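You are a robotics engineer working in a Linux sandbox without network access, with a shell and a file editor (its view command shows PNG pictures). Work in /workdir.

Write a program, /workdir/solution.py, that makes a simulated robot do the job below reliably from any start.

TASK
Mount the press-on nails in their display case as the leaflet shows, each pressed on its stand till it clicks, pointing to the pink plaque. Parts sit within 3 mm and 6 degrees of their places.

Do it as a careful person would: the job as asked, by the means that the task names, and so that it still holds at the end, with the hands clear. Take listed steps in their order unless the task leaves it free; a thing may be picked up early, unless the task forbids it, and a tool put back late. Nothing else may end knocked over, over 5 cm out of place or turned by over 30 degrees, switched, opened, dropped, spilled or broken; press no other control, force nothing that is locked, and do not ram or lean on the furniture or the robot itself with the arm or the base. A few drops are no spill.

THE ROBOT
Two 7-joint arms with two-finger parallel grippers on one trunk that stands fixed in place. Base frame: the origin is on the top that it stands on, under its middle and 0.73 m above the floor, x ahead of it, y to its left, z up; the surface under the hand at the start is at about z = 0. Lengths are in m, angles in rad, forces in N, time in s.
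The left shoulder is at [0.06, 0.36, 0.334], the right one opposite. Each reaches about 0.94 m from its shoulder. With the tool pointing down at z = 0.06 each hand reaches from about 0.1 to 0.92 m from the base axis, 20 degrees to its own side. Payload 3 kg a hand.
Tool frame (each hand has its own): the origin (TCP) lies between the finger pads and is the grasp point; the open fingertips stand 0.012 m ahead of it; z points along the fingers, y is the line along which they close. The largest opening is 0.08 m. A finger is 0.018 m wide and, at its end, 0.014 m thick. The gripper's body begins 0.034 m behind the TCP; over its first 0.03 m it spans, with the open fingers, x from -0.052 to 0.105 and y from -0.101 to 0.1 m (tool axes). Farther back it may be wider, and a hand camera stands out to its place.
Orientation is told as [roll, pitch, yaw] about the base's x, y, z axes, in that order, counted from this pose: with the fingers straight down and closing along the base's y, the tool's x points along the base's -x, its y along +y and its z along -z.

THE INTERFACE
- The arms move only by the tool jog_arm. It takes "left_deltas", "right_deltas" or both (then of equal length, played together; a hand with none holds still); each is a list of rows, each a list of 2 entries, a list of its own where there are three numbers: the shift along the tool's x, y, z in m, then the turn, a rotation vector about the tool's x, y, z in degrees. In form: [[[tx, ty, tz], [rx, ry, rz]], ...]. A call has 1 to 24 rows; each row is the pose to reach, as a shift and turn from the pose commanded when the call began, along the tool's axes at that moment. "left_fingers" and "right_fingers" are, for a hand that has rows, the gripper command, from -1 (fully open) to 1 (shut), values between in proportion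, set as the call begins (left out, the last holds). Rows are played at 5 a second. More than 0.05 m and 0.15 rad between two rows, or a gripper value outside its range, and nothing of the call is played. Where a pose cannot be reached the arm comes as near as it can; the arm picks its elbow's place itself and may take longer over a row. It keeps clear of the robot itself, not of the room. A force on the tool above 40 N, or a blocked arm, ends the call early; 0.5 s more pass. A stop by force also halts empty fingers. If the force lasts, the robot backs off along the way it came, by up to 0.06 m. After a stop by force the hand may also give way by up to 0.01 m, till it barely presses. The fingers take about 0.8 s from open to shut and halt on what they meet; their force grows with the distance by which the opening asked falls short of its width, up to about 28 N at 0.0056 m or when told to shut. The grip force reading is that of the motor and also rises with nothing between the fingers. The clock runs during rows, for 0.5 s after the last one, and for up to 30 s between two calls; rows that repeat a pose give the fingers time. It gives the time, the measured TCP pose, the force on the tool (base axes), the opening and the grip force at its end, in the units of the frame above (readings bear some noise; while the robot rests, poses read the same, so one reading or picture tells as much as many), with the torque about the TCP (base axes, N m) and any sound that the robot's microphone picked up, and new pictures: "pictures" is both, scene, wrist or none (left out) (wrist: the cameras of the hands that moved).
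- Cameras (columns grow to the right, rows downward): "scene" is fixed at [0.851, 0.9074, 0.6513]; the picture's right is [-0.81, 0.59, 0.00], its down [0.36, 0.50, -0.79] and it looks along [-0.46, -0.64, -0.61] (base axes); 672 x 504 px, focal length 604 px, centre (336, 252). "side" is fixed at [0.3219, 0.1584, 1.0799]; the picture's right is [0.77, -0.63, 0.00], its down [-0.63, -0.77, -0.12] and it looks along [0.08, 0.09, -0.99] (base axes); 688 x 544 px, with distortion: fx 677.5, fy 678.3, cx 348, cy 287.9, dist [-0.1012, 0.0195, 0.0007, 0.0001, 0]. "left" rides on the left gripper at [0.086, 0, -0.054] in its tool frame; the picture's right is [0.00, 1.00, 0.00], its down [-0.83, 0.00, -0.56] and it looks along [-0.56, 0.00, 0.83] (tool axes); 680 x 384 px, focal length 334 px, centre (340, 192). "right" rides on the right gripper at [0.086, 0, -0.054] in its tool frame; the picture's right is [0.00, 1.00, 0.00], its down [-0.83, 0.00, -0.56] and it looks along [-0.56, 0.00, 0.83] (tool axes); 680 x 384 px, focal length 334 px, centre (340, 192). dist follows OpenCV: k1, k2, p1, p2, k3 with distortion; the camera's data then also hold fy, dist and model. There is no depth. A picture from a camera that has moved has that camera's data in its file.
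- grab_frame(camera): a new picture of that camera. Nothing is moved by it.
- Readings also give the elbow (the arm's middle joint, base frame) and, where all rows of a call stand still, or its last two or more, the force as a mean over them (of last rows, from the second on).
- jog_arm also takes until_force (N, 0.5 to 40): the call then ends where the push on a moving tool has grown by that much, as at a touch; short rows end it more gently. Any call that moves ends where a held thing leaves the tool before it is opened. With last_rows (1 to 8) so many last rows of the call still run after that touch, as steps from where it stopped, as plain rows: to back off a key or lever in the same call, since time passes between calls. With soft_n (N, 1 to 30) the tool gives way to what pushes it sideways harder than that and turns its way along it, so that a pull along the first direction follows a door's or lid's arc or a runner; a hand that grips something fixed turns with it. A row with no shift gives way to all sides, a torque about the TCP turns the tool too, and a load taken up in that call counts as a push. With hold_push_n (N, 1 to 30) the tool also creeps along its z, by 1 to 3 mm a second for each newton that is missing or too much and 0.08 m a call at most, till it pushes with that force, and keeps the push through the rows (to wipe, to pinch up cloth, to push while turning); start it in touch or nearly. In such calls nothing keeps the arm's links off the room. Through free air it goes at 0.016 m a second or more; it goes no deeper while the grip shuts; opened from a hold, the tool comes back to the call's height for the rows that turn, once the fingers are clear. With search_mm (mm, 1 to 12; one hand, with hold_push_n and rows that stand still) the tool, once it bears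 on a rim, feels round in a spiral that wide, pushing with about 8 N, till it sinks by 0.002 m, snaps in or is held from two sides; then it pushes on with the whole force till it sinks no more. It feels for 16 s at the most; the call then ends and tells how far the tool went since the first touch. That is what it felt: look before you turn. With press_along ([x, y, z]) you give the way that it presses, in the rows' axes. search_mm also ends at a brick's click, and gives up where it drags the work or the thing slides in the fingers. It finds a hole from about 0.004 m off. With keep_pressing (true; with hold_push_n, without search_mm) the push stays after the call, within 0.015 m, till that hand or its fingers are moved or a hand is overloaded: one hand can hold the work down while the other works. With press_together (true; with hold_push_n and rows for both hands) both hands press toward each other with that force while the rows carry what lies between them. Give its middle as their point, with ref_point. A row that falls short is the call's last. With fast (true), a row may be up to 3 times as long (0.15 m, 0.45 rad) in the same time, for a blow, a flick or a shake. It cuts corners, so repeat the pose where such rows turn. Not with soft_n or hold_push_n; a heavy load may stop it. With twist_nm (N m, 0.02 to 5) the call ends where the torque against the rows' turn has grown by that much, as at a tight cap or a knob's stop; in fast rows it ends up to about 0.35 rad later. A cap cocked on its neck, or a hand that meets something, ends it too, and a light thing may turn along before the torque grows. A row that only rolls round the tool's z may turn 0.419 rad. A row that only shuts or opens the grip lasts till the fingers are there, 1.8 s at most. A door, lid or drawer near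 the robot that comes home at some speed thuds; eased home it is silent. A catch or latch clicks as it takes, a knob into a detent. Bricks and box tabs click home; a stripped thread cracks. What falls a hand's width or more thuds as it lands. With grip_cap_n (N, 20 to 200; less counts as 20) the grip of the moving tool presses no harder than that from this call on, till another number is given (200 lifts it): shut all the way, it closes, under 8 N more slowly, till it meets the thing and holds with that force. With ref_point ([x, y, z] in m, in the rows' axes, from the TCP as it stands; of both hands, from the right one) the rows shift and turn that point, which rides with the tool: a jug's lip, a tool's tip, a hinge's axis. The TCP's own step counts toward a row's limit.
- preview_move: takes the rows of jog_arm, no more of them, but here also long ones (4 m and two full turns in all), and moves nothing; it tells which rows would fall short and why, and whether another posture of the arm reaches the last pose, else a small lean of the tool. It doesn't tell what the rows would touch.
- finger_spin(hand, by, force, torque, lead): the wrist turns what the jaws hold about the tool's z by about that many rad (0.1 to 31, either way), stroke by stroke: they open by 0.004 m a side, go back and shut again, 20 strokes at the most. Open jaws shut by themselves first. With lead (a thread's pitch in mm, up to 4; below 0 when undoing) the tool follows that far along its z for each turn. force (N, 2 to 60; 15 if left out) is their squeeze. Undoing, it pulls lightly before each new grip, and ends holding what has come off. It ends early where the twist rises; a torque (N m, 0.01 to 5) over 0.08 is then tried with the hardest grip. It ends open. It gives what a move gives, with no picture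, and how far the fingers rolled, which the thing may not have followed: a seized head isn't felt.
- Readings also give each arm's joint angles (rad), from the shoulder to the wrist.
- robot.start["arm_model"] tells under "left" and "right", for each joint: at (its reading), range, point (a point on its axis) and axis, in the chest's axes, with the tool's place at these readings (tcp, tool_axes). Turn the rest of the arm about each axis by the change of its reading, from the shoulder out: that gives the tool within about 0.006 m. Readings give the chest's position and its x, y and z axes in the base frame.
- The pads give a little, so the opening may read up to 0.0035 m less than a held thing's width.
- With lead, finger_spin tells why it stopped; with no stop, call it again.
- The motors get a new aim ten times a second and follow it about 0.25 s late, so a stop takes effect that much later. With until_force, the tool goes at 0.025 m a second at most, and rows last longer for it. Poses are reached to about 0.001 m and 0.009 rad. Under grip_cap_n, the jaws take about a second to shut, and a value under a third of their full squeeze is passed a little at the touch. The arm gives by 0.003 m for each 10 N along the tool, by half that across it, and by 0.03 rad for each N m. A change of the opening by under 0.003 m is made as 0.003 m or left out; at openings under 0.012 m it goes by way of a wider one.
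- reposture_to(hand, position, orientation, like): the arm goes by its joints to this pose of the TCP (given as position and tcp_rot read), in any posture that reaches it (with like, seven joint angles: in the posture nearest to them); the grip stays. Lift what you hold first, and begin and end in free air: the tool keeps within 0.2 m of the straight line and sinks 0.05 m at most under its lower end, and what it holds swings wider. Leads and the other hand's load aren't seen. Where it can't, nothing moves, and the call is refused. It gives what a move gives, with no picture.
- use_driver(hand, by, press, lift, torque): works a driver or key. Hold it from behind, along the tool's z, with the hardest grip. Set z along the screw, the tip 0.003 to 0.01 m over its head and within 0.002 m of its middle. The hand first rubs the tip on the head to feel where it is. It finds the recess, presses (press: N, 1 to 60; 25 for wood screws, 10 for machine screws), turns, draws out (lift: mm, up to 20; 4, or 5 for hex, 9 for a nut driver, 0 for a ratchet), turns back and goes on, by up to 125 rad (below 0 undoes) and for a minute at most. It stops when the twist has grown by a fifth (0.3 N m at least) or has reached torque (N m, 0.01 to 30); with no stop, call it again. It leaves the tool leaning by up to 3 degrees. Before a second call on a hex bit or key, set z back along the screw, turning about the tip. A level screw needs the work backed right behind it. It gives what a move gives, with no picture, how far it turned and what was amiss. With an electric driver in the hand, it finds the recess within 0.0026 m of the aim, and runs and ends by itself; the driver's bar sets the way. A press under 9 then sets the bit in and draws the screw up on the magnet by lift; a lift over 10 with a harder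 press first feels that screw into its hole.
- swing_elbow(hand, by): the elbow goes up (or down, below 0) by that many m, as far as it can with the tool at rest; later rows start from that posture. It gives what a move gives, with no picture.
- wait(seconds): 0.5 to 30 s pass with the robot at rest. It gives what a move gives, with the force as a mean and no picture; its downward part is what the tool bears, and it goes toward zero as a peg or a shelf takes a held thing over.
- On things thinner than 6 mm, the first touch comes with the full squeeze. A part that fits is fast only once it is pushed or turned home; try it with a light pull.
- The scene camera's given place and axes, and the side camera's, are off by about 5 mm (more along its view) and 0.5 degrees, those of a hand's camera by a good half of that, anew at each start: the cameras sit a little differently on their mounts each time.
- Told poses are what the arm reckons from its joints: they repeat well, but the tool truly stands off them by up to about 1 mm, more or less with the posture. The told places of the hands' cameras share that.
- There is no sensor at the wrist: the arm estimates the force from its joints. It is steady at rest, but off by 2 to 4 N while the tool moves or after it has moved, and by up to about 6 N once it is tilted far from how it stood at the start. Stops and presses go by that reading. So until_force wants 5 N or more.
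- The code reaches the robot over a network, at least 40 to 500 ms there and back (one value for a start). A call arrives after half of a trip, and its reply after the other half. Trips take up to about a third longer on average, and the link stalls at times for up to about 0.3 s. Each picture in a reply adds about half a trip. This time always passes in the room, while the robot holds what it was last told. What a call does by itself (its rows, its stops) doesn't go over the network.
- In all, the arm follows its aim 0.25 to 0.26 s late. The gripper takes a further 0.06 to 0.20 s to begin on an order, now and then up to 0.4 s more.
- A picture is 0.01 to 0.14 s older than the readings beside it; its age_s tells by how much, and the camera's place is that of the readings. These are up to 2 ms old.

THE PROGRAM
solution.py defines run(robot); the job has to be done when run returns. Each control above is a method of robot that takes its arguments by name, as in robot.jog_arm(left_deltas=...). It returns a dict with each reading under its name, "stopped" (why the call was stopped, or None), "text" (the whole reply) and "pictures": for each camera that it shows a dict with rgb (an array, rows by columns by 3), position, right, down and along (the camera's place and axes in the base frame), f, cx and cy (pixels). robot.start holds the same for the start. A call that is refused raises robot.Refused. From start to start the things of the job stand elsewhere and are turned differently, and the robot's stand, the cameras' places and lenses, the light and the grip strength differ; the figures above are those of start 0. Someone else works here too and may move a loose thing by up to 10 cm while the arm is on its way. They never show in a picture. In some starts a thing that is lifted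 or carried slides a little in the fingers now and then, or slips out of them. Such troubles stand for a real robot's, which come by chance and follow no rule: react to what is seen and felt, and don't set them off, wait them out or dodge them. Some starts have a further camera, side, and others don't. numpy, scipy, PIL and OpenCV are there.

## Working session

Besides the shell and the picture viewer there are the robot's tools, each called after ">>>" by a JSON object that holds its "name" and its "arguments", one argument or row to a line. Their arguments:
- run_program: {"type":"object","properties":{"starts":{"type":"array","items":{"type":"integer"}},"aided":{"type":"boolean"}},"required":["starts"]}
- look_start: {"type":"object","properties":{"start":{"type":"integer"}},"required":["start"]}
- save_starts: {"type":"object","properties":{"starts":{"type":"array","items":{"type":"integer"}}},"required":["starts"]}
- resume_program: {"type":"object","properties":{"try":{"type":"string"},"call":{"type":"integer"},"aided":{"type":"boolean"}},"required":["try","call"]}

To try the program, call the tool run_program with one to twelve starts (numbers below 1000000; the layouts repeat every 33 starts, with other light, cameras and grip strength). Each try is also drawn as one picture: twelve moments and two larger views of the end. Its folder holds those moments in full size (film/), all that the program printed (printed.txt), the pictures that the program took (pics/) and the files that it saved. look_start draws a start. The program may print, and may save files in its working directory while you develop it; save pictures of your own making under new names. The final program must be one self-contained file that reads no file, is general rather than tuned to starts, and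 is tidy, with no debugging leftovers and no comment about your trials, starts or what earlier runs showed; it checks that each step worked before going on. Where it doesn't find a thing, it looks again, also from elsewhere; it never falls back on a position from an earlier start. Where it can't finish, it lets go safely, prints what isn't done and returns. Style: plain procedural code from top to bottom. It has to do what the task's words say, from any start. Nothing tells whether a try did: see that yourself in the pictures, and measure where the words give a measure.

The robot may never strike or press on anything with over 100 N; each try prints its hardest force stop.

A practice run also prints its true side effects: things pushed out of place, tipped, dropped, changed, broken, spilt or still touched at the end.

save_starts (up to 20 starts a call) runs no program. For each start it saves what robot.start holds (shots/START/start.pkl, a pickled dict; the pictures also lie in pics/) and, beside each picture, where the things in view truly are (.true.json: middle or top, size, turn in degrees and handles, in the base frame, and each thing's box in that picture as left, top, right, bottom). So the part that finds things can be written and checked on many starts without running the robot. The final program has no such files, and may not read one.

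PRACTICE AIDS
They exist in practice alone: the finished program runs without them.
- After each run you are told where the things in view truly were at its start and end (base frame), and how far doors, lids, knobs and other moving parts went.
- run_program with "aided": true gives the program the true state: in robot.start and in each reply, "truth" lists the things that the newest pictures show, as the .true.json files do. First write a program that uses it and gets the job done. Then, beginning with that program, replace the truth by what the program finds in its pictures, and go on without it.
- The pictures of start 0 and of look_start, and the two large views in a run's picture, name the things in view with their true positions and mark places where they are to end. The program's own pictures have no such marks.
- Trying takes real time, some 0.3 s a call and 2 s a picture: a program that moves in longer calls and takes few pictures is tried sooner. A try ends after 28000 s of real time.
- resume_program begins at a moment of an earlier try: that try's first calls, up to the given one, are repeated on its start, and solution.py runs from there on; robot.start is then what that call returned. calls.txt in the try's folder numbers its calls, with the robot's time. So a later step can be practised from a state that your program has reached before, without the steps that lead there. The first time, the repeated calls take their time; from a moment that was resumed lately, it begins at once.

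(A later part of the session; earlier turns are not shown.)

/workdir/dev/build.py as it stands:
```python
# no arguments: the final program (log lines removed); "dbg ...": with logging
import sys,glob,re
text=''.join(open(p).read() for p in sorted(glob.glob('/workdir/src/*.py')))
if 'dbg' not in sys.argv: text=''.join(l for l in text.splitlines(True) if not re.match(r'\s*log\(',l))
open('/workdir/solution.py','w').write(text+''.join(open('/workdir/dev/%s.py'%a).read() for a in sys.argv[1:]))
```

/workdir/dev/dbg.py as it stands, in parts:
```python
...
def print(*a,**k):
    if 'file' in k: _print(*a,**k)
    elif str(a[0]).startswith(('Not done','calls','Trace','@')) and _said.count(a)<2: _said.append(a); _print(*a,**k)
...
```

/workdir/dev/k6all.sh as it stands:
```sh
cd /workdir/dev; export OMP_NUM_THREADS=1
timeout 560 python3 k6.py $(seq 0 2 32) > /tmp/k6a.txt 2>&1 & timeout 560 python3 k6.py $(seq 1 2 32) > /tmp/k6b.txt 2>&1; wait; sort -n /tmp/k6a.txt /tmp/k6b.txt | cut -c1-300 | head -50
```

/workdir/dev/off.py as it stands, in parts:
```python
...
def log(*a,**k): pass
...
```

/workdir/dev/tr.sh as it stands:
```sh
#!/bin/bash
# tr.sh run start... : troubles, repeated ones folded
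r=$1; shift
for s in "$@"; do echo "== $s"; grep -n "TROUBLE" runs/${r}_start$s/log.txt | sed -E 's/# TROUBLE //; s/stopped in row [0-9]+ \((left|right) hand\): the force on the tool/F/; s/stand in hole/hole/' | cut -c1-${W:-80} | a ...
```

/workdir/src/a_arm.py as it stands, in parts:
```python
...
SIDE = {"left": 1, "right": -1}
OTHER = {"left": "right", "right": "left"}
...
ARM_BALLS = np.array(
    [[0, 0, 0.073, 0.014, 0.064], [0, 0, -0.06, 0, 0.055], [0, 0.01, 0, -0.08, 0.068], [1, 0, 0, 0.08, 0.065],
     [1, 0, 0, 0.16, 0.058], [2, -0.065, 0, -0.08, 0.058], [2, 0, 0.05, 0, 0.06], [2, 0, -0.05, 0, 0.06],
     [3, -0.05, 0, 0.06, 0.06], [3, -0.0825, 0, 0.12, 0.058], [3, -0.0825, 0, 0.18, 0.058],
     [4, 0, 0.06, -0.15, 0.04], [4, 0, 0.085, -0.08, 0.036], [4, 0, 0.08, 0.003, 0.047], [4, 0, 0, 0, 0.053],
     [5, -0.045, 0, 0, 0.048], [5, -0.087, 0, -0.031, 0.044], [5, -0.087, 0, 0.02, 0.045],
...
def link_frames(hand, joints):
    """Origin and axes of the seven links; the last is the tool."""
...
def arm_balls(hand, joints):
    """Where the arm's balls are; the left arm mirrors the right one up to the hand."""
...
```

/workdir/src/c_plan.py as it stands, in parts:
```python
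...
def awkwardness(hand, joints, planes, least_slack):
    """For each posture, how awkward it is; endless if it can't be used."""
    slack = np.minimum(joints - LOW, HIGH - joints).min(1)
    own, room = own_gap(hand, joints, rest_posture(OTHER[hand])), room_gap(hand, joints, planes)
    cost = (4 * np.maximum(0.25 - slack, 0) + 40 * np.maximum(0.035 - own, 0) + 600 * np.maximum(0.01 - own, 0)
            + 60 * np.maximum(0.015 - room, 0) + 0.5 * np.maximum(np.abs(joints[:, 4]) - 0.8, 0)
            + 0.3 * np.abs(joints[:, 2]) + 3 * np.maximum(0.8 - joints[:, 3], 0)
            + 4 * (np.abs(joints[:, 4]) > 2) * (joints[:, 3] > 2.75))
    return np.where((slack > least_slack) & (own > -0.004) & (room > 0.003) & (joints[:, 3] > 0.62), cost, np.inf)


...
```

```bash
cd /workdir && cp old/src_ctx15/a_arm.py src/a_arm.py && cd dev && python3 - <<'E'
from off import *
import os
rows=[]
for f in sorted(glob.glob('/workdir/runs/05[0-7]_start*/log.txt')+glob.glob('/workdir/runs/04[4-9]_start*/log.txt')):
    if '056_' in f or '053_' in f: continue
    q={}
    best=(9,)
    for line in open(f):
        m=re.match(r"(\d+) (reposture_to|jog_arm) ([lr]) .* w [-\d.]+ (\[[^\]]*\]) (.*)",line)
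        if not m: continue
        h={'l':'left','r':'right'}[m[3]]; q[h]=np.array(eval(m[4]))
        if len(q)<2: continue
        o=OTHER[h]
        c=arm_balls(h,q[h][None])[0]; d=arm_balls(o,q[o])
        g=np.linalg.norm(c[:,None]-d,axis=-1)-ARM_BALLS[:,4,None]-ARM_BALLS[:,4]
        i,j=np.unravel_index(g.argmin(),g.shape)
        if g.min()<best[0] and j==0:
            v=c[13]-d[0]; v/=np.linalg.norm(v)
            a=(v@link_frames(o,q[o])[0][1])*(1,-SIDE[o],1); b=(-v@link_frames(h,q[h])[4][1])*(1,-SIDE[h],1)
            best=(round(float(g.min()),3),int(i),round(float(g[13,0]),3),round(float(g[12,0]),3),m[1],m[2][:3],'LEANT' if 'leant' in m[5] else '',a.round(2).tolist(),b.round(2).tolist())
    s=int(f.split('start')[1].split('/')[0])
    rows.append((best,s%33,f.split('/')[3]))
rows.sort()
for r in rows[:24]: print(*r[0],*r[1:])
E
```

```text
0.014 16 0.094 0.151 851 jog  [-0.98, 0.02, -0.19] [-0.9, -0.18, 0.39] 4 044_start334
0.02 13 0.02 0.102 88 jog  [-0.4, 0.91, -0.12] [-0.07, 0.61, 0.79] 10 055_start538
0.021 13 0.021 0.082 182 jog  [-0.55, 0.77, -0.33] [-0.34, 0.84, 0.44] 15 045_start378
0.022 13 0.022 0.105 496 rep LEANT [-0.58, 0.82, -0.03] [-0.44, 0.37, 0.82] 4 055_start532
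0.023 13 0.023 0.101 52 jog  [-0.34, 0.93, -0.12] [0.06, 0.66, 0.74] 26 044_start356
0.023 13 0.023 0.103 397 jog  [-0.38, 0.92, 0.06] [-0.12, 0.63, 0.77] 4 051_start499
0.023 13 0.023 0.105 41 jog  [-0.4, 0.9, -0.15] [-0.12, 0.58, 0.8] 26 054_start521
0.023 13 0.023 0.106 40 jog  [-0.45, 0.88, -0.14] [-0.12, 0.56, 0.82] 26 045_start389
0.023 13 0.023 0.106 46 jog  [-0.43, 0.89, -0.14] [-0.02, 0.56, 0.83] 26 057_start554
0.023 13 0.023 0.106 47 jog  [-0.45, 0.88, -0.16] [-0.12, 0.56, 0.82] 26 050_start488
0.024 13 0.024 0.071 821 jog  [0.16, 0.98, -0.15] [0.08, 0.97, 0.23] 31 048_start460
0.024 13 0.024 0.094 76 jog  [-0.41, 0.89, -0.21] [-0.42, 0.69, 0.6] 3 054_start531
0.024 13 0.024 0.102 459 jog  [-0.31, 0.93, 0.18] [0.06, 0.67, 0.74] 3 048_start465
0.024 13 0.024 0.11 496 jog LEANT [-0.58, 0.82, -0.02] [-0.36, 0.35, 0.86] 4 045_start367
0.024 13 0.024 0.113 588 rep  [-0.6, 0.76, 0.24] [-0.1, 0.4, 0.91] 20 044_start350
0.025 13 0.025 0.081 43 jog  [-0.27, 0.8, -0.54] [-0.82, 0.44, 0.36] 20 057_start548
0.025 13 0.025 0.097 200 jog  [-0.36, 0.93, -0.07] [-0.29, 0.72, 0.63] 23 045_start386
0.026 13 0.026 0.088 64 jog  [-0.83, 0.52, -0.22] [-0.81, 0.37, 0.45] 24 052_start519
0.026 13 0.026 0.095 343 jog  [-0.24, 0.96, 0.12] [0.16, 0.79, 0.59] 31 044_start361
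0.026 13 0.026 0.097 409 jog  [-0.35, 0.93, -0.07] [-0.3, 0.73, 0.61] 23 050_start485
0.026 13 0.026 0.097 477 rep  [-0.78, 0.62, -0.08] [-0.55, 0.58, 0.6] 1 047_start430
0.026 13 0.026 0.099 264 jog  [-0.39, 0.92, 0.01] [-0.19, 0.73, 0.65] 23 044_start353
0.026 13 0.026 0.101 457 jog  [-0.36, 0.92, 0.17] [0.1, 0.71, 0.7] 25 050_start487
0.026 13 0.026 0.11 560 rep  [-0.58, 0.81, 0.12] [-0.26, 0.48, 0.84] 20 045_start383
```

```bash
cd /workdir && sed -i 's/+ 600 \* np.maximum(0.01 - own, 0)/+ 900 * np.maximum(0.011 - own, 0)/' src/c_plan.py && bash dev/k6all.sh > /tmp/k6_after.txt; f(){ sed -E 's/ [0-9]*s$//; s/(^[0-9]+ [lr]) [0-9.]+ [-0-9.]+/\1/; s/ (inf|[0-9.]+) -> [0-9.]+//g; s/(SLIDE [a-z]+ [lr])[0-9.]+/\1/g; s/ press . [0-9]+o? / /g; s/ press . [0-9]+o?( |$)/\1/g; s/( [A-Z][lr])[0-9]+/\1/g' $1; }; diff <(f /tmp/k6_before.txt) <(f /tmp/k6_after.txt) | grep '^[<>]' | sort -k2,2n -s | cut -c1-300 | head -40; grep -E '^(4|26) ' /tmp/k6_after.txt
```

```text
< 4 l SLIDE base l Sl/0.90 Sl/0.90 <blue rack> SLIDE rack r <white rack> SLIDE rack r <white white> Wr/0.15 Wr/0.15 <green rack> SLIDE rack r Cl/-0.45@-0.06
> 4 l SLIDE base l Sl/-0.45 <stand 3 stand 3> <stand 0 stand 0> <blue rack> SLIDE rack r <white rack> SLIDE rack r <white white> Wr/0.15 Wl/0.45 <green rack> SLIDE r
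< 19 r SLIDE base l Br/0.30 Wl/0.30 Gr/0.30
> 19 r SLIDE base l Br/0.30 <white rack> SLIDE rack r
< 23 l SLIDE base r Rl/0.45 press r 21/0.25o Bl/0.30
> 23 l SLIDE base r Rl/0.45 press r 21/0.45 Bl/0.30
< 26 r SLIDE base l Sl/1.00 <red red> <blue blue> <white white> <purple purple> <green green>
> 26 r SLIDE base l <stand 3 cover> Sr/1.10 <red red> <blue blue> <white rack> SLIDE rack r <purple rack> SLIDE rack r <green green>
4 l 118.6 54.8 SLIDE base l3.1 Sl5/-0.45 <stand 3 5.8 -> 4.2 stand 3> <stand 0 8.0 -> 4.0 stand 0> press r 3o <blue inf -> 5.5 rack> SLIDE rack r2.2 press b 4o <white inf -> 28.0 rack> SLIDE rack r3.0 <white 26.0 -> 22.0 white> Wr14/0.15 Wl5/0.45 press w 4o press p 4o <green inf -> 5.6 rack> SLIDE r
26 r 78.2 53.6 SLIDE base l11.6 <stand 3 11.7 -> 11.3 cover> Sr10/1.10 <red 6.3 -> 6.0 red> press r 4o <blue 8.5 -> 5.3 blue> <white 9.3 -> 3.2 rack> SLIDE rack r0.3 <purple 16.5 -> 3.3 rack> SLIDE rack r0.6 <green 7.2 -> 6.0 green> 128s
```

```bash
cd /workdir && python3 dev/build.py dbg && python3 -c "print([s%33 for s in (565,598,631,664,587,620,653,584,617,650,580,613)])"
```

```text
[4, 4, 4, 4, 26, 26, 26, 23, 23, 23, 19, 19]
```

>>> {"name": "run_program", "arguments": {
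  "starts": [565,598,631,664,587,620,653,584,617,650,580,613],
  "aided": true
}}

```text
start 565: the program ran to its end; ended at 1499 s after 818 calls; force stops 1, the hardest at 40 N; side effects: none; picture: runs/058_start565/film.png
truly, at the start (base frame, m): nail display base middle [0.256, 0.371, 0.011], turned -159.0 degrees; nail stand middle [0.59, 0.503, 0.023], turned 64.0 degrees; nail stand middle [0.448, 0.463, 0.023], turned 168.0 degrees; nail stand middle [0.397, 0.274, 0.023], turned -176.0 degrees; nail stand middle [0.374, 0.538, 0.023], turned 99.0 degrees; nail stand middle [0.466, 0.353, 0.023], turned -157.0 degrees; clear cover middle [0.538, 0.247, 0.034], turned 25.0 degrees; red nail tip middle [0.141, 0.185, 0.03], turned -103.0 degrees; blue nail tip middle [0.04, 0.145, 0.03], turned -103.0 degrees; white nail tip middle [0.061, 0.222, 0.03], turned 77.0 degrees; purple nail tip middle [0.135, 0.141, 0.03], turned 77.0 degrees; green nail tip middle [0.049, 0.184, 0.031], turned -103.0 degrees; leaflet middle [0.696, 0.098, 0.133], turned -139.0 degrees
truly, at the end (base frame, m): nail display base middle [0.282, 0.345, 0.011], turned -139.0 degrees; nail stand middle [0.225, 0.295, 0.037], turned 61.0 degrees; nail stand middle [0.339, 0.395, 0.037], turned -147.0 degrees; nail stand middle [0.311, 0.369, 0.037], turned -91.0 degrees; nail stand middle [0.253, 0.32, 0.037], turned -25.0 degrees; nail stand middle [0.281, 0.344, 0.037], turned -55.0 degrees; clear cover middle [0.282, 0.345, 0.048], turned -139.0 degrees; red nail tip middle [0.337, 0.396, 0.058], turned -137.0 degrees; blue nail tip middle [0.309, 0.371, 0.058], turned -139.0 degrees; white nail tip middle [0.28, 0.345, 0.058], turned -139.0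 degrees; purple nail tip middle [0.252, 0.321, 0.058], turned -139.0 degrees; green nail tip middle [0.223, 0.296, 0.058], turned -136.0 degrees; nail polish bottle middle [0.265, -0.4, 0.037], turned -149.0 degrees; nail drying block middle [0.129, 0.142, 0.016], turned -91.0 degrees; nail polish bottle middle [0.209, -0.506, 0.037], turned -128.0 degrees
calls 818 pics 175 real 1846 cpu 235

start 598: the program ran to its end; ended at 1141 s after 590 calls; force stops 0; side effects: none; picture: runs/058_start598/film.png
truly, at the start (base frame, m): nail display base middle [0.256, 0.371, 0.011], turned -159.0 degrees; nail stand middle [0.59, 0.503, 0.023], turned 64.0 degrees; nail stand middle [0.448, 0.463, 0.023], turned 168.0 degrees; nail stand middle [0.397, 0.274, 0.023], turned -176.0 degrees; nail stand middle [0.374, 0.538, 0.023], turned 99.0 degrees; nail stand middle [0.466, 0.353, 0.023], turned -157.0 degrees; clear cover middle [0.538, 0.247, 0.034], turned 25.0 degrees; red nail tip middle [0.141, 0.185, 0.03], turned -103.0 degrees; blue nail tip middle [0.04, 0.145, 0.03], turned -103.0 degrees; white nail tip middle [0.061, 0.222, 0.03], turned 77.0 degrees; purple nail tip middle [0.135, 0.141, 0.03], turned 77.0 degrees; green nail tip middle [0.049, 0.184, 0.031], turned -103.0 degrees; leaflet middle [0.696, 0.098, 0.133], turned -139.0 degrees
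truly, at the end (base frame, m): nail display base middle [0.28, 0.349, 0.011], turned -140.0 degrees; nail stand middle [0.222, 0.3, 0.037], turned -165.0 degrees; nail stand middle [0.337, 0.398, 0.037], turned 133.0 degrees; nail stand middle [0.309, 0.374, 0.037], turned -91.0 degrees; nail stand middle [0.251, 0.325, 0.037], turned -11.0 degrees; nail stand middle [0.28, 0.349, 0.037], turned -60.0 degrees; clear cover middle [0.279, 0.349, 0.048], turned 40.0 degrees; red nail tip middle [0.336, 0.4, 0.058], turned -139.0 degrees; blue nail tip middle [0.308, 0.375, 0.058], turned -140.0 degrees; white nail tip middle [0.279, 0.35, 0.058], turned -139.0 degrees; purple nail tip middle [0.25, 0.326, 0.058], turned -137.0 degrees; green nail tip middle [0.221, 0.301, 0.058], turned -138.0 degrees; nail drying block middle [0.128, 0.144, 0.016], turned -127.0 degrees; nail polish bottle middle [0.265, -0.4, 0.037], turned -149.0 degrees; nail polish bottle middle [0.209, -0.506, 0.037], turned -128.0 degrees
calls 590 pics 119 real 1477 cpu 170

start 631: the program ran to its end; ended at 1335 s after 756 calls; force stops 0; side effects: none; picture: runs/058_start631/film.png
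truly, at the start (base frame, m): nail display base middle [0.256, 0.371, 0.011], turned -159.0 degrees; nail stand middle [0.59, 0.503, 0.023], turned 64.0 degrees; nail stand middle [0.448, 0.463, 0.023], turned 168.0 degrees; nail stand middle [0.397, 0.274, 0.023], turned -176.0 degrees; nail stand middle [0.374, 0.538, 0.023], turned 99.0 degrees; nail stand middle [0.466, 0.353, 0.023], turned -157.0 degrees; clear cover middle [0.538, 0.247, 0.034], turned 25.0 degrees; red nail tip middle [0.141, 0.185, 0.03], turned -103.0 degrees; blue nail tip middle [0.04, 0.145, 0.03], turned -103.0 degrees; white nail tip middle [0.061, 0.222, 0.03], turned 77.0 degrees; purple nail tip middle [0.135, 0.141, 0.03], turned 77.0 degrees; green nail tip middle [0.049, 0.184, 0.031], turned -103.0 degrees; leaflet middle [0.696, 0.098, 0.133], turned -139.0 degrees
truly, at the end (base frame, m): nail display base middle [0.283, 0.347, 0.011], turned -137.0 degrees; nail stand middle [0.227, 0.295, 0.037], turned 68.0 degrees; nail stand middle [0.339, 0.398, 0.037], turned -147.0 degrees; nail stand middle [0.31, 0.372, 0.037], turned -88.0 degrees; nail stand middle [0.255, 0.32, 0.037], turned -86.0 degrees; nail stand middle [0.283, 0.347, 0.037], turned -59.0 degrees; clear cover middle [0.282, 0.347, 0.048], turned 43.0 degrees; red nail tip middle [0.337, 0.4, 0.058], turned -138.0 degrees; blue nail tip middle [0.309, 0.374, 0.058], turned -137.0 degrees; white nail tip middle [0.282, 0.348, 0.058], turned -137.0 degrees; purple nail tip middle [0.254, 0.322, 0.058], turned -137.0 degrees; green nail tip middle [0.226, 0.296, 0.058], turned -138.0 degrees; nail polish bottle middle [0.265, -0.4, 0.037], turned -149.0 degrees; nail drying block middle [0.128, 0.143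, 0.016], turned -127.0 degrees; nail polish bottle middle [0.209, -0.506, 0.037], turned -128.0 degrees
calls 756 pics 158 real 1618 cpu 162

start 664: the program ran to its end; ended at 1160 s after 605 calls; force stops 0; side effects: none; picture: runs/058_start664/film.png
truly, at the start (base frame, m): nail display base middle [0.256, 0.371, 0.011], turned -159.0 degrees; nail stand middle [0.59, 0.503, 0.023], turned 64.0 degrees; nail stand middle [0.448, 0.463, 0.023], turned 168.0 degrees; nail stand middle [0.397, 0.274, 0.023], turned -176.0 degrees; nail stand middle [0.374, 0.538, 0.023], turned 99.0 degrees; nail stand middle [0.466, 0.353, 0.023], turned -157.0 degrees; clear cover middle [0.538, 0.247, 0.034], turned 25.0 degrees; red nail tip middle [0.141, 0.185, 0.03], turned -103.0 degrees; blue nail tip middle [0.04, 0.145, 0.03], turned -103.0 degrees; white nail tip middle [0.061, 0.222, 0.03], turned 77.0 degrees; purple nail tip middle [0.135, 0.141, 0.03], turned 77.0 degrees; green nail tip middle [0.049, 0.184, 0.031], turned -103.0 degrees; leaflet middle [0.696, 0.098, 0.133], turned -139.0 degrees
truly, at the end (base frame, m): nail display base middle [0.283, 0.345, 0.011], turned -138.0 degrees; nail stand middle [0.227, 0.294, 0.037], turned 138.0 degrees; nail stand middle [0.34, 0.396, 0.037], turned -102.0 degrees; nail stand middle [0.312, 0.37, 0.037], turned -91.0 degrees; nail stand middle [0.254, 0.319, 0.037], turned -24.0 degrees; nail stand middle [0.283, 0.344, 0.037], turned -53.0 degrees; clear cover middle [0.283, 0.345, 0.048], turned 42.0 degrees; red nail tip middle [0.339, 0.397, 0.058], turned -137.0 degrees; blue nail tip middle [0.311, 0.371, 0.058], turned -138.0 degrees; white nail tip middle [0.282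, 0.345, 0.058], turned -138.0 degrees; purple nail tip middle [0.253, 0.321, 0.058], turned -141.0 degrees; green nail tip middle [0.225, 0.295, 0.058], turned -138.0 degrees; nail polish bottle middle [0.265, -0.4, 0.037], turned -149.0 degrees; nail polish bottle middle [0.209, -0.506, 0.037], turned -128.0 degrees; nail drying block middle [0.102, 0.13, 0.016], turned -127.0 degrees
calls 605 pics 127 real 1454 cpu 165

start 587: the program ran to its end; ended at 2595 s after 1190 calls; force stops 0; side effects: none; picture: runs/058_start587/film.png
truly, at the start (base frame, m): nail display base middle [0.244, -0.321, 0.011], turned 144.0 degrees; nail stand middle [0.083, -0.156, 0.023], turned 10.0 degrees; nail stand middle [0.362, 0.014, 0.023], turned 136.0 degrees; nail stand middle [0.364, -0.327, 0.023], turned 43.0 degrees; nail stand middle [0.1, -0.242, 0.023], turned 38.0 degrees; nail stand middle [0.3, 0.023, 0.023], turned -117.0 degrees; clear cover middle [0.383, -0.202, 0.034], turned -24.0 degrees; red nail tip middle [0.474, -0.349, 0.03], turned -44.0 degrees; blue nail tip middle [0.456, -0.457, 0.03], turned -44.0 degrees; white nail tip middle [0.401, -0.399, 0.03], turned 136.0 degrees; purple nail tip middle [0.508, -0.377, 0.03], turned 136.0 degrees; green nail tip middle [0.427, -0.429, 0.031], turned -44.0 degrees; leaflet middle [0.7, -0.028, 0.133], turned -43.0 degrees; nail drying block middle [0.463, -0.392, 0.016], turned -44.0 degrees
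truly, at the end (base frame, m): nail display base middle [0.271, -0.293, 0.011], turned 120.0 degrees; nail stand middle [0.291, -0.326, 0.037], turned 70.0 degrees; nail stand middle [0.253, -0.261, 0.037], turned 15.0 degrees; nail stand middle [0.31, -0.359, 0.037], turned 85.0 degrees; nail stand middle [0.233, -0.228, 0.037], turned 54.0 degrees; nail stand middle [0.271, -0.293, 0.037], turned 3.0 degrees; clear cover middle [0.315, 0.15, 0.027], turned 0.0 degrees; red nail tip middle [0.311, -0.358, 0.058], turned 121.0 degrees; blue nail tip middle [0.292, -0.325, 0.058], turned 123.0 degrees; white nail tip middle [0.273, -0.292, 0.058], turned 119.0 degrees; purple nail tip middle [0.254, -0.26, 0.058], turned 119.0 degrees; green nail tip middle [0.234, -0.227, 0.058], turned 120.0 degrees; nail drying block middle [0.434, -0.365, 0.016], turned -20.0 degrees; nail polish bottle middle [0.371, 0.414, 0.037], turned -41.0 degrees; nail polish bottle middle [0.265, 0.47, 0.037], turned -37.0 degrees; skin lotion bottle middle [0.208, 0.576, 0.07], turned -59.0 degrees
Not done: cover
calls 1190 pics 329 real 2640 cpu 371

start 620: the program ran to its end; ended at 1164 s after 595 calls; force stops 0; side effects: none; picture: runs/058_start620/film.png
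truly, at the start (base frame, m): nail display base middle [0.244, -0.321, 0.011], turned 144.0 degrees; nail stand middle [0.083, -0.156, 0.023], turned 10.0 degrees; nail stand middle [0.362, 0.014, 0.023], turned 136.0 degrees; nail stand middle [0.364, -0.327, 0.023], turned 43.0 degrees; nail stand middle [0.1, -0.242, 0.023], turned 38.0 degrees; nail stand middle [0.3, 0.023, 0.023], turned -117.0 degrees; clear cover middle [0.383, -0.202, 0.034], turned -24.0 degrees; red nail tip middle [0.474, -0.349, 0.03], turned -44.0 degrees; blue nail tip middle [0.456, -0.457, 0.03], turned -44.0 degrees; white nail tip middle [0.401, -0.399, 0.03], turned 136.0 degrees; purple nail tip middle [0.508, -0.377, 0.03], turned 136.0 degrees; green nail tip middle [0.427, -0.429, 0.031], turned -44.0 degrees; leaflet middle [0.7, -0.028, 0.133], turned -43.0 degrees; nail drying block middle [0.463, -0.392, 0.016], turned -44.0 degrees
truly, at the end (base frame, m): nail display base middle [0.272, -0.298, 0.011], turned 120.0 degrees; nail stand middle [0.253, -0.265, 0.037], turned 70.0 degrees; nail stand middle [0.291, -0.331, 0.037], turned -43.0 degrees; nail stand middle [0.31, -0.363, 0.037], turned 84.0 degrees; nail stand middle [0.234, -0.232, 0.037], turned 56.0 degrees; nail stand middle [0.272, -0.297, 0.037], turned -58.0 degrees; clear cover middle [0.272, -0.298, 0.048], turned 120.0 degrees; red nail tip middle [0.312, -0.363, 0.058], turned 121.0 degrees; blue nail tip middle [0.292, -0.33, 0.058], turned 120.0 degrees; white nail tip middle [0.273, -0.296, 0.058], turned 119.0 degrees; purple nail tip middle [0.254, -0.264, 0.058], turned 120.0 degrees; green nail tip middle [0.235, -0.231, 0.058], turned 120.0 degrees; nail drying block middle [0.435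, -0.364, 0.016], turned -20.0 degrees
calls 595 pics 123 real 1492 cpu 223

start 653: the program ran to its end; ended at 1425 s after 679 calls; force stops 0; side effects: none; picture: runs/058_start653/film.png
truly, at the start (base frame, m): nail display base middle [0.244, -0.321, 0.011], turned 144.0 degrees; nail stand middle [0.083, -0.156, 0.023], turned 10.0 degrees; nail stand middle [0.362, 0.014, 0.023], turned 136.0 degrees; nail stand middle [0.364, -0.327, 0.023], turned 43.0 degrees; nail stand middle [0.1, -0.242, 0.023], turned 38.0 degrees; nail stand middle [0.3, 0.023, 0.023], turned -117.0 degrees; clear cover middle [0.383, -0.202, 0.034], turned -24.0 degrees; red nail tip middle [0.474, -0.349, 0.03], turned -44.0 degrees; blue nail tip middle [0.456, -0.457, 0.03], turned -44.0 degrees; white nail tip middle [0.401, -0.399, 0.03], turned 136.0 degrees; purple nail tip middle [0.508, -0.377, 0.03], turned 136.0 degrees; green nail tip middle [0.427, -0.429, 0.031], turned -44.0 degrees; leaflet middle [0.7, -0.028, 0.133], turned -43.0 degrees; nail drying block middle [0.463, -0.392, 0.016], turned -44.0 degrees
truly, at the end (base frame, m): nail display base middle [0.218, -0.227, 0.011], turned 121.0 degrees; nail stand middle [0.238, -0.26, 0.037], turned 59.0 degrees; nail stand middle [0.199, -0.195, 0.037], turned 137.0 degrees; nail stand middle [0.257, -0.293, 0.037], turned 73.0 degrees; nail stand middle [0.179, -0.162, 0.037], turned 79.0 degrees; nail stand middle [0.218, -0.228, 0.037], turned -11.0 degrees; clear cover middle [0.219, -0.228, 0.048], turned 121.0 degrees; red nail tip middle [0.258, -0.292, 0.058], turned 121.0 degrees; blue nail tip middle [0.24, -0.259, 0.058], turned 121.0 degrees; white nail tip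 middle [0.22, -0.227, 0.058], turned 120.0 degrees; purple nail tip middle [0.2, -0.194, 0.058], turned 120.0 degrees; green nail tip middle [0.181, -0.161, 0.058], turned 122.0 degrees; nail drying block middle [0.424, -0.39, 0.016], turned -68.0 degrees
calls 679 pics 129 real 1816 cpu 359

start 584: the program ran to its end; ended at 802 s after 449 calls; force stops 0; side effects: none; picture: runs/058_start584/film.png
truly, at the start (base frame, m): nail display base middle [0.288, 0.355, 0.011], turned -25.0 degrees; nail stand middle [0.423, 0.45, 0.023], turned 83.0 degrees; nail stand middle [0.479, 0.431, 0.023], turned 16.0 degrees; nail stand middle [0.454, 0.35, 0.023], turned -22.0 degrees; nail stand middle [0.609, 0.431, 0.023], turned -50.0 degrees; nail stand middle [0.505, 0.546, 0.023], turned -39.0 degrees; clear cover middle [0.602, 0.24, 0.034], turned 66.0 degrees; red nail tip middle [0.344, 0.033, 0.03], turned -107.0 degrees; blue nail tip middle [0.24, 0.0, 0.03], turned -107.0 degrees; white nail tip middle [0.266, 0.075, 0.03], turned 73.0 degrees; purple nail tip middle [0.334, -0.01, 0.03], turned 73.0 degrees; green nail tip middle [0.251, 0.038, 0.031], turned -107.0 degrees; leaflet middle [0.704, 0.043, 0.133], turned -136.0 degrees; nail drying block middle [0.301, 0.023, 0.016], turned -107.0 degrees
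truly, at the end (base frame, m): nail display base middle [0.326, 0.356, 0.011], turned -48.0 degrees; nail stand middle [0.326, 0.356, 0.037], turned 65.0 degrees; nail stand middle [0.3, 0.384, 0.037], turned 11.0 degrees; nail stand middle [0.275, 0.413, 0.037], turned 49.0 degrees; nail stand middle [0.376, 0.299, 0.037], turned -146.0 degrees; nail stand middle [0.351, 0.328, 0.037], turned -120.0 degrees; clear cover middle [0.326, 0.357, 0.048], turned 132.0 degrees; red nail tip middle [0.274, 0.412, 0.058], turned -48.0 degrees; blue nail tip middle [0.299, 0.383, 0.058], turned -48.0 degrees; white nail tip middle [0.325, 0.355, 0.058], turned -48.0 degrees; purple nail tip middle [0.35, 0.327, 0.058], turned -47.0 degrees; green nail tip middle [0.375, 0.298, 0.058], turned -49.0 degrees; nail drying block middle [0.301, 0.023, 0.016], turned -107.0 degrees
calls 449 pics 92 real 1144 cpu 118

start 617: the program ran to its end; ended at 998 s after 551 calls; force stops 0; side effects: none; picture: runs/058_start617/film.png
truly, at the start (base frame, m): nail display base middle [0.288, 0.355, 0.011], turned -25.0 degrees; nail stand middle [0.423, 0.45, 0.023], turned 83.0 degrees; nail stand middle [0.479, 0.431, 0.023], turned 16.0 degrees; nail stand middle [0.454, 0.35, 0.023], turned -22.0 degrees; nail stand middle [0.609, 0.431, 0.023], turned -50.0 degrees; nail stand middle [0.505, 0.546, 0.023], turned -39.0 degrees; clear cover middle [0.602, 0.24, 0.034], turned 66.0 degrees; red nail tip middle [0.344, 0.033, 0.03], turned -107.0 degrees; blue nail tip middle [0.24, 0.0, 0.03], turned -107.0 degrees; white nail tip middle [0.266, 0.075, 0.03], turned 73.0 degrees; purple nail tip middle [0.334, -0.01, 0.03], turned 73.0 degrees;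 green nail tip middle [0.251, 0.038, 0.031], turned -107.0 degrees; leaflet middle [0.704, 0.043, 0.133], turned -136.0 degrees; nail drying block middle [0.301, 0.023, 0.016], turned -107.0 degrees
truly, at the end (base frame, m): nail display base middle [0.324, 0.355, 0.011], turned -47.0 degrees; nail stand middle [0.324, 0.355, 0.037], turned 52.0 degrees; nail stand middle [0.298, 0.382, 0.037], turned 14.0 degrees; nail stand middle [0.271, 0.411, 0.037], turned 35.0 degrees; nail stand middle [0.376, 0.3, 0.037], turned -127.0 degrees; nail stand middle [0.35, 0.328, 0.037], turned -86.0 degrees; clear cover middle [0.324, 0.356, 0.048], turned 133.0 degrees; red nail tip middle [0.27, 0.41, 0.058], turned -46.0 degrees; blue nail tip middle [0.296, 0.381, 0.058], turned -47.0 degrees; white nail tip middle [0.323, 0.354, 0.058], turned -46.0 degrees; purple nail tip middle [0.349, 0.327, 0.058], turned -46.0 degrees; green nail tip middle [0.375, 0.299, 0.058], turned -46.0 degrees; nail drying block middle [0.301, 0.023, 0.016], turned -107.0 degrees
calls 551 pics 112 real 1359 cpu 165

start 650: the program ran to its end; ended at 848 s after 479 calls; force stops 0; side effects: none; picture: runs/058_start650/film.png
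truly, at the start (base frame, m): nail display base middle [0.288, 0.355, 0.011], turned -25.0 degrees; nail stand middle [0.423, 0.45, 0.023], turned 83.0 degrees; nail stand middle [0.479, 0.431, 0.023], turned 16.0 degrees; nail stand middle [0.454, 0.35, 0.023], turned -22.0 degrees; nail stand middle [0.609, 0.431, 0.023], turned -50.0 degrees; nail stand middle [0.505, 0.546, 0.023], turned -39.0 degrees; clear cover middle [0.602, 0.24, 0.034], turned 66.0 degrees; red nail tip middle [0.344, 0.033, 0.03], turned -107.0 degrees; blue nail tip middle [0.24, 0.0, 0.03], turned -107.0 degrees; white nail tip middle [0.266, 0.075, 0.03], turned 73.0 degrees; purple nail tip middle [0.334, -0.01, 0.03], turned 73.0 degrees; green nail tip middle [0.251, 0.038, 0.031], turned -107.0 degrees; leaflet middle [0.704, 0.043, 0.133], turned -136.0 degrees; nail drying block middle [0.301, 0.023, 0.016], turned -107.0 degrees
truly, at the end (base frame, m): nail display base middle [0.324, 0.357, 0.011], turned -47.0 degrees; nail stand middle [0.324, 0.357, 0.037], turned 67.0 degrees; nail stand middle [0.298, 0.384, 0.037], turned 19.0 degrees; nail stand middle [0.272, 0.412, 0.037], turned 51.0 degrees; nail stand middle [0.376, 0.302, 0.037], turned -142.0 degrees; nail stand middle [0.35, 0.329, 0.037], turned -103.0 degrees; clear cover middle [0.324, 0.357, 0.048], turned 133.0 degrees; red nail tip middle [0.271, 0.411, 0.058], turned -47.0 degrees; blue nail tip middle [0.297, 0.383, 0.058], turned -47.0 degrees; white nail tip middle [0.323, 0.356, 0.058], turned -46.0 degrees; purple nail tip middle [0.349, 0.327, 0.058], turned -46.0 degrees; green nail tip middle [0.375, 0.301, 0.058], turned -47.0 degrees; nail drying block middle [0.301, 0.023, 0.016],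 turned -107.0 degrees
calls 479 pics 100 real 1213 cpu 121

start 580: the program ran to its end; ended at 832 s after 412 calls; force stops 0; side effects: none; picture: runs/058_start580/film.png
truly, at the start (base frame, m): nail display base middle [0.249, -0.185, 0.011], turned 5.0 degrees; nail stand middle [0.134, -0.004, 0.023], turned 14.0 degrees; nail stand middle [0.329, 0.053, 0.023], turned 53.0 degrees; nail stand middle [0.073, -0.162, 0.023], turned -8.0 degrees; nail stand middle [0.197, 0.077, 0.023], turned 146.0 degrees; nail stand middle [0.149, 0.118, 0.023], turned -98.0 degrees; clear cover middle [0.415, -0.113, 0.034], turned -43.0 degrees; red nail tip middle [0.387, -0.364, 0.03], turned -60.0 degrees; blue nail tip middle [0.339, -0.462, 0.03], turned -60.0 degrees; white nail tip middle [0.303, -0.391, 0.03], turned 120.0 degrees; purple nail tip middle [0.412, -0.4, 0.03], turned 120.0 degrees; green nail tip middle [0.32, -0.427, 0.031], turned -60.0 degrees; leaflet middle [0.559, 0.1, 0.133], turned -39.0 degrees; nail drying block middle [0.365, -0.402, 0.016], turned -60.0 degrees
truly, at the end (base frame, m): nail display base middle [0.272, -0.154, 0.011], turned -19.0 degrees; nail stand middle [0.272, -0.155, 0.037], turned 175.0 degrees; nail stand middle [0.201, -0.13, 0.037], turned -85.0 degrees; nail stand middle [0.237, -0.142, 0.037], turned 78.0 degrees; nail stand middle [0.308, -0.167, 0.037], turned 156.0 degrees; nail stand middle [0.344, -0.179, 0.037], turned -132.0 degrees; clear cover middle [0.272, -0.154, 0.048], turned 161.0 degrees; red nail tip middle [0.2, -0.132, 0.058], turned -19.0 degrees; blue nail tip middle [0.236, -0.144, 0.058], turned -19.0 degrees; white nail tip middle [0.272, -0.157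, 0.058], turned -17.0 degrees; purple nail tip middle [0.308, -0.169, 0.058], turned -19.0 degrees; green nail tip middle [0.344, -0.181, 0.058], turned -20.0 degrees; nail drying block middle [0.393, -0.373, 0.016], turned -85.0 degrees; leaflet middle [0.559, 0.1, 0.133], turned -39.0 degrees
calls 412 pics 91 real 1087 cpu 84

start 613: the program ran to its end; ended at 894 s after 434 calls; force stops 0; side effects: none; picture: runs/058_start613/film.png
truly, at the start (base frame, m): nail display base middle [0.249, -0.185, 0.011], turned 5.0 degrees; nail stand middle [0.134, -0.004, 0.023], turned 14.0 degrees; nail stand middle [0.329, 0.053, 0.023], turned 53.0 degrees; nail stand middle [0.073, -0.162, 0.023], turned -8.0 degrees; nail stand middle [0.197, 0.077, 0.023], turned 146.0 degrees; nail stand middle [0.149, 0.118, 0.023], turned -98.0 degrees; clear cover middle [0.415, -0.113, 0.034], turned -43.0 degrees; red nail tip middle [0.387, -0.364, 0.03], turned -60.0 degrees; blue nail tip middle [0.339, -0.462, 0.03], turned -60.0 degrees; white nail tip middle [0.303, -0.391, 0.03], turned 120.0 degrees; purple nail tip middle [0.412, -0.4, 0.03], turned 120.0 degrees; green nail tip middle [0.32, -0.427, 0.031], turned -60.0 degrees; leaflet middle [0.559, 0.1, 0.133], turned -39.0 degrees; nail drying block middle [0.365, -0.402, 0.016], turned -60.0 degrees
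truly, at the end (base frame, m): nail display base middle [0.277, -0.155, 0.011], turned -19.0 degrees; nail stand middle [0.242, -0.143, 0.037], turned 163.0 degrees; nail stand middle [0.277, -0.155, 0.037], turned 19.0 degrees; nail stand middle [0.205, -0.131, 0.037], turned 4.0 degrees; nail stand middle [0.313, -0.167, 0.037], turned -158.0 degrees; nail stand middle [0.35, -0.18, 0.037], turned -133.0 degrees; clear cover middle [0.277, -0.155, 0.048], turned 161.0 degrees; red nail tip middle [0.205, -0.132, 0.058], turned -19.0 degrees; blue nail tip middle [0.241, -0.145, 0.058], turned -18.0 degrees; white nail tip middle [0.276, -0.157, 0.058], turned -21.0 degrees; purple nail tip middle [0.312, -0.169, 0.058], turned -21.0 degrees; green nail tip middle [0.349, -0.181, 0.058], turned -17.0 degrees; nail drying block middle [0.365, -0.402, 0.016], turned -60.0 degrees; leaflet middle [0.559, 0.1, 0.133], turned -39.0 degrees
calls 434 pics 88 real 1129 cpu 80
```

```bash
cd /workdir && grep -c "leant" runs/058_*/log.txt | tr '\n' ' '; echo; grep -c "meet the other" runs/058_*/log.txt | cut -d/ -f2- | tr '\n' ' '; echo; W=70 M=1500 dev/tr.sh 058 587 565 631 653 | cut -c1-1600
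```

```text
runs/058_start565/log.txt:0 runs/058_start580/log.txt:0 runs/058_start584/log.txt:0 runs/058_start587/log.txt:0 runs/058_start598/log.txt:0 runs/058_start613/log.txt:0 runs/058_start617/log.txt:0 runs/058_start620/log.txt:0 runs/058_start631/log.txt:0 runs/058_start650/log.txt:0 runs/058_start653/log.txt:0 runs/058_start664/log.txt:0 
058_start565/log.txt:0 058_start580/log.txt:0 058_start584/log.txt:0 058_start587/log.txt:3 058_start598/log.txt:0 058_start613/log.txt:0 058_start617/log.txt:0 058_start620/log.txt:1 058_start631/log.txt:0 058_start650/log.txt:0 058_start653/log.txt:13 058_start664/log.txt:2 
== 587
87:hole 1 the left hand fell short: out of reach x2 | 111:hole 1 the right hand fell short: out of reach | 288:hole 4 the stand 0 slipped out of the fingers | 1037:green nail the green isn't in its place | 1161:cover the cover slipped out of the fingers | 1208:cover the cover isn't where it was  x22
== 565
362:hole 5 the stand 2 slipped out of the fingers x2 | 588:red nail the red nail sits askew in the fingers | 592:red nail the red slipped out of the fingers | 664:red nail the fingers didn't get the red | 969:white nail the right hand fell short: out of reach x2 | 1132:white nail the white isn't in its place | 1222:purple nail the purple nail sits askew in the fingers 
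== 631
473:red nail the red isn't in its place x2 | 742:blue nail the blue nail sits askew in the fingers | 853:blue nail the blue isn't in its place | 994:white nail the white slipped out of the fingers 
== 653
97:hole 1 the base isn't where it was | 120:hole 1 the left hand fell short: out of reach x8 | 428:hole 5 the left hand fell short: out of reach | 1108:cover the blue isn't in its place 
```

View /workdir/runs/058_start587/film.png

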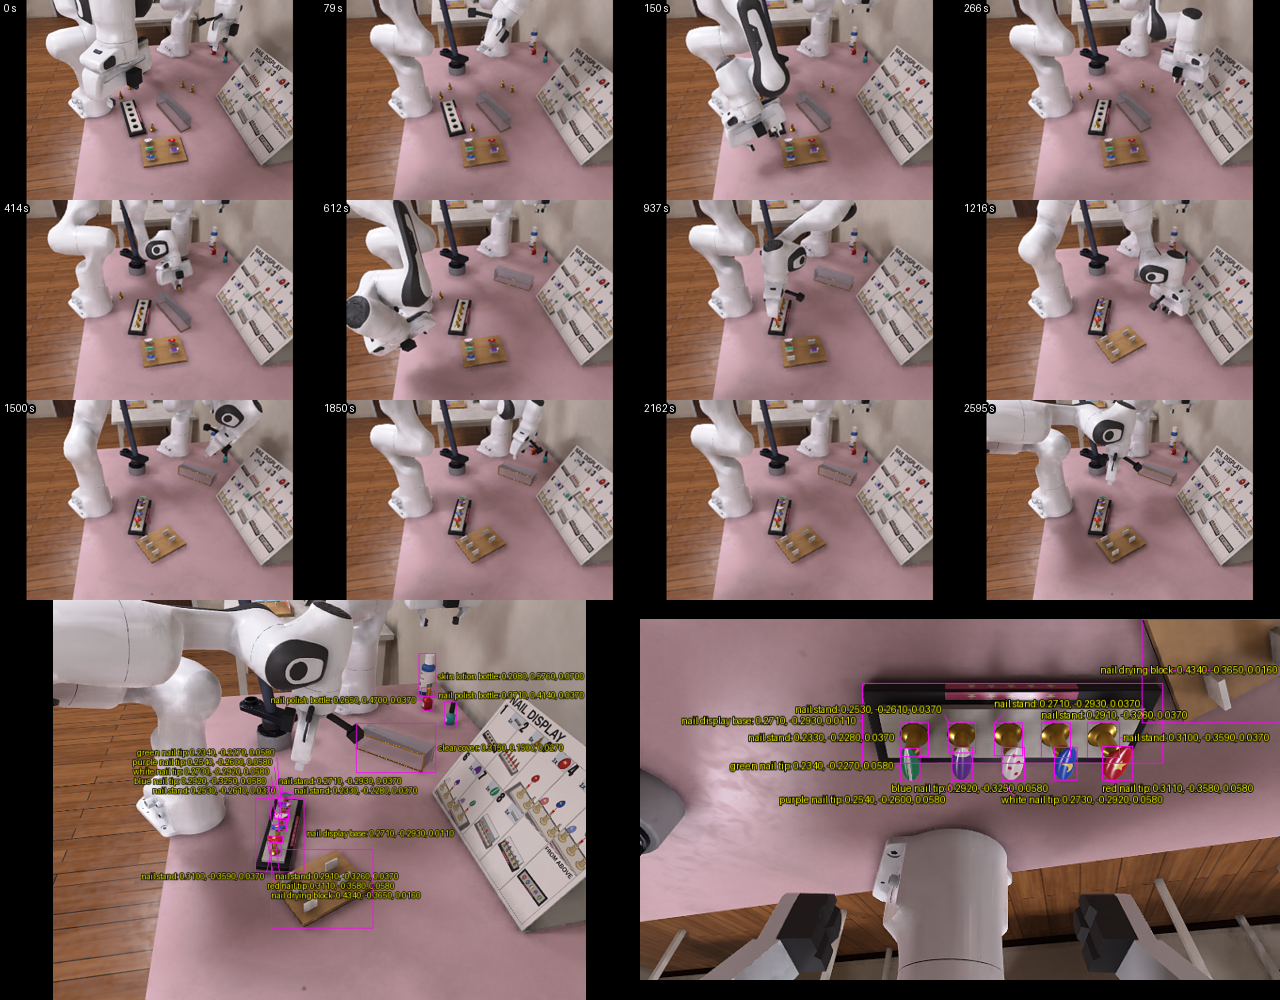

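```bash
cd /workdir && grep -n "cover slipped" runs/058_start587/log.txt | head -2; N=$(grep -n "cover slipped" runs/058_start587/log.txt | head -1 | cut -d: -f1); sed -n "$((N-10)),$((N+3))p" runs/058_start587/log.txt | cut -c1-330; echo; for f in $(grep -l "cover slipped" runs/0[3-5]*/log.txt); do echo $f; grep -B1 "cover slipped" $f | grep -v TROUBLE | grep -v '^--' | sed -E 's/\{.*\} ->//; s/ F \[.*\] w/ w/' | cut -c1-100; done | head -50; ls -d runs/04[4-9]* runs/05* | wc -l
```

```text
1161:# TROUBLE cover the cover slipped out of the fingers
634 jog_arm l {'left_deltas': (5, [[-0.0005, -0.0003, 0.055], [-0.0004, -0.0001, 0.0089]]), 'until_force': 12} -> 1420.4 [0.3251, 0.0851, 0.0917] [0.002, -0.002, 0.091] F [-0.1, -1.3, 1.1] w 0.0757 [0.663, 0.073, 0.133, 2.78, -0.042, 0.29, 0.927] []
635 picture 132 left
# fits cover ['0.73']
# confirm cover agreement 0.85 moved [0.1 -0.2 -0.0 mm 0.0 -0.0 0.0 deg] | err 0.1 0.1 0.6 yaw -1 tilt 0 true tilt 0
636 jog_arm l {'left_deltas': (9, [[-0.0001, -0.0002, 0.035], [-0.0016, -0.0046, -0.0021]]), 'until_force': 12} -> 1423.8 [0.3251, 0.0851, 0.0565] [0.002, -0.002, 0.091] F [-0.3, -1.5, 0.6] w 0.0757 [0.686, 0.204, 0.091, 2.759, -0.117, 0.182, 0.981] []
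# before grip [0.0 0.0 -0.1 mm 0.1 0.1 -0.2 deg]
637 jog_arm l {'left_deltas': (2, [[0.0, 0.0, 0.0], [0.0, 0.0, 0.0]]), 'left_fingers': 1.0} -> 1426.0 [0.3251, 0.0852, 0.0565] [0.002, -0.002, 0.093] F [0.2, -1.5, 0.6] w 0.0541 [0.686, 0.204, 0.091, 2.759, -0.117, 0.182, 0.983] []
# after grip [0.0 -0.1 -0.1 mm 0.1 0.1 -0.1 deg] 0.0541 asked 0 holds
638 jog_arm l {'left_deltas': (4, [[-0.0, 0.0, -0.012], [0.0, 0.0, 0.0]])} -> 1427.6 [0.325, 0.0855, 0.0689] [0.002, -0.002, 0.091] F [-0.2, -1.8, -3.1] w 0.0541 [0.672, 0.159, 0.11, 2.768, -0.093, 0.218, 0.963] []
639 jog_arm l {'left_deltas': (5, [[-0.0, 0.0, -0.078], [0.0, 0.0, 0.0]])} -> 1429.2 [0.3253, 0.0849, 0.1467] [0.0, -0.005, 0.098] F [-0.7, -1.6, -1.7] w 0.0257 [0.66, -0.119, 0.154, 2.786, 0.033, 0.471, 0.88] ['stopped in row 5 (left hand): the held thing left the tool; the commanded pose is now the measured one']
# TROUBLE cover the cover slipped out of the fingers
640 reposture_to l {'position': [0.324, 0.32, 0.331], 'like': [0.15, -0.95, 0.0, 2.85, 0.0, 1.25, -0.6]} -> 1432.3 [0.3242, 0.3206, 0.331] [-0.004, 0.007, -0.745] F [1.3, -3.1, -1.7] w 0.0 [0.154, -0.951, -0.003, 2.852, -0.005, 1.25, -0.592] []
641 reposture_to r {'position': [0.682, -0.37, 0.114], 'like': [-0.026, 0.517, 0.013, 1.944, -0.045, 0.681, -0.192]} -> 1435.5 [0.6817, -0.3702, 0.1146] [-0.019, 0.002, 0.215] F [0.5, -1.4, -0.4] w 0.0796 [-0.035, 0.517, 0.023, 1.946, -0.049, 0.677, -0.192] []
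642 reposture_to r {'position': [0.402, 0.062, 0.207], 'like': [0.877, 0.469, -0.058, 1.71, 0.188, 1.535, 0.232]} -> 1438.2 [0.4019, 0.0624, 0.2076] [0.004, 0.588, 0.524] F [0.6, -0.7, 1.0] w 0.0796 [0.848, 0.466, -0.026, 1.714, 0.18, 1.529, 0.241] []

runs/048_start468/log.txt
81 jog_arm l  193.5 [0.4422, 0.0711, 0.1461] [0.003, 0.002, -1.894] w 0.023 [0.66, 0.122, -0.012, 2.
runs/050_start490/log.txt
491 reposture_to r  974.9 [0.4137, 0.1116, 0.1459] [0.005, -0.004, 1.29] w 0.0 [0.932, 0.379, -0.005
runs/051_start497/log.txt
478 jog_arm r  925.2 [0.4104, -0.0565, 0.1343] [-0.004, -0.003, -0.061] w 0.0 [0.679, 0.115, 0.033, 
runs/052_start518/log.txt
440 jog_arm r  769.2 [0.6028, 0.2394, 0.1397] [0.005, -0.202, 1.152] w 0.0 [0.801, 0.976, 0.035, 1.1
runs/056_start535/log.txt
613 reposture_to r  1103.6 [0.2755, 0.2395, 0.1517] [-0.005, -0.005, 2.828] w 0.0 [1.122, 0.489, 0.1
runs/057_start552/log.txt
55 reposture_to l  112.2 [0.7223, 0.3677, 0.1416] [-0.005, -0.016, -1.061] w 0.013 [-0.033, 0.571, 0
runs/058_start587/log.txt
639 jog_arm l  1429.2 [0.3253, 0.0849, 0.1467] [0.0, -0.005, 0.098] w 0.0257 [0.66, -0.119, 0.154, 2
165
```

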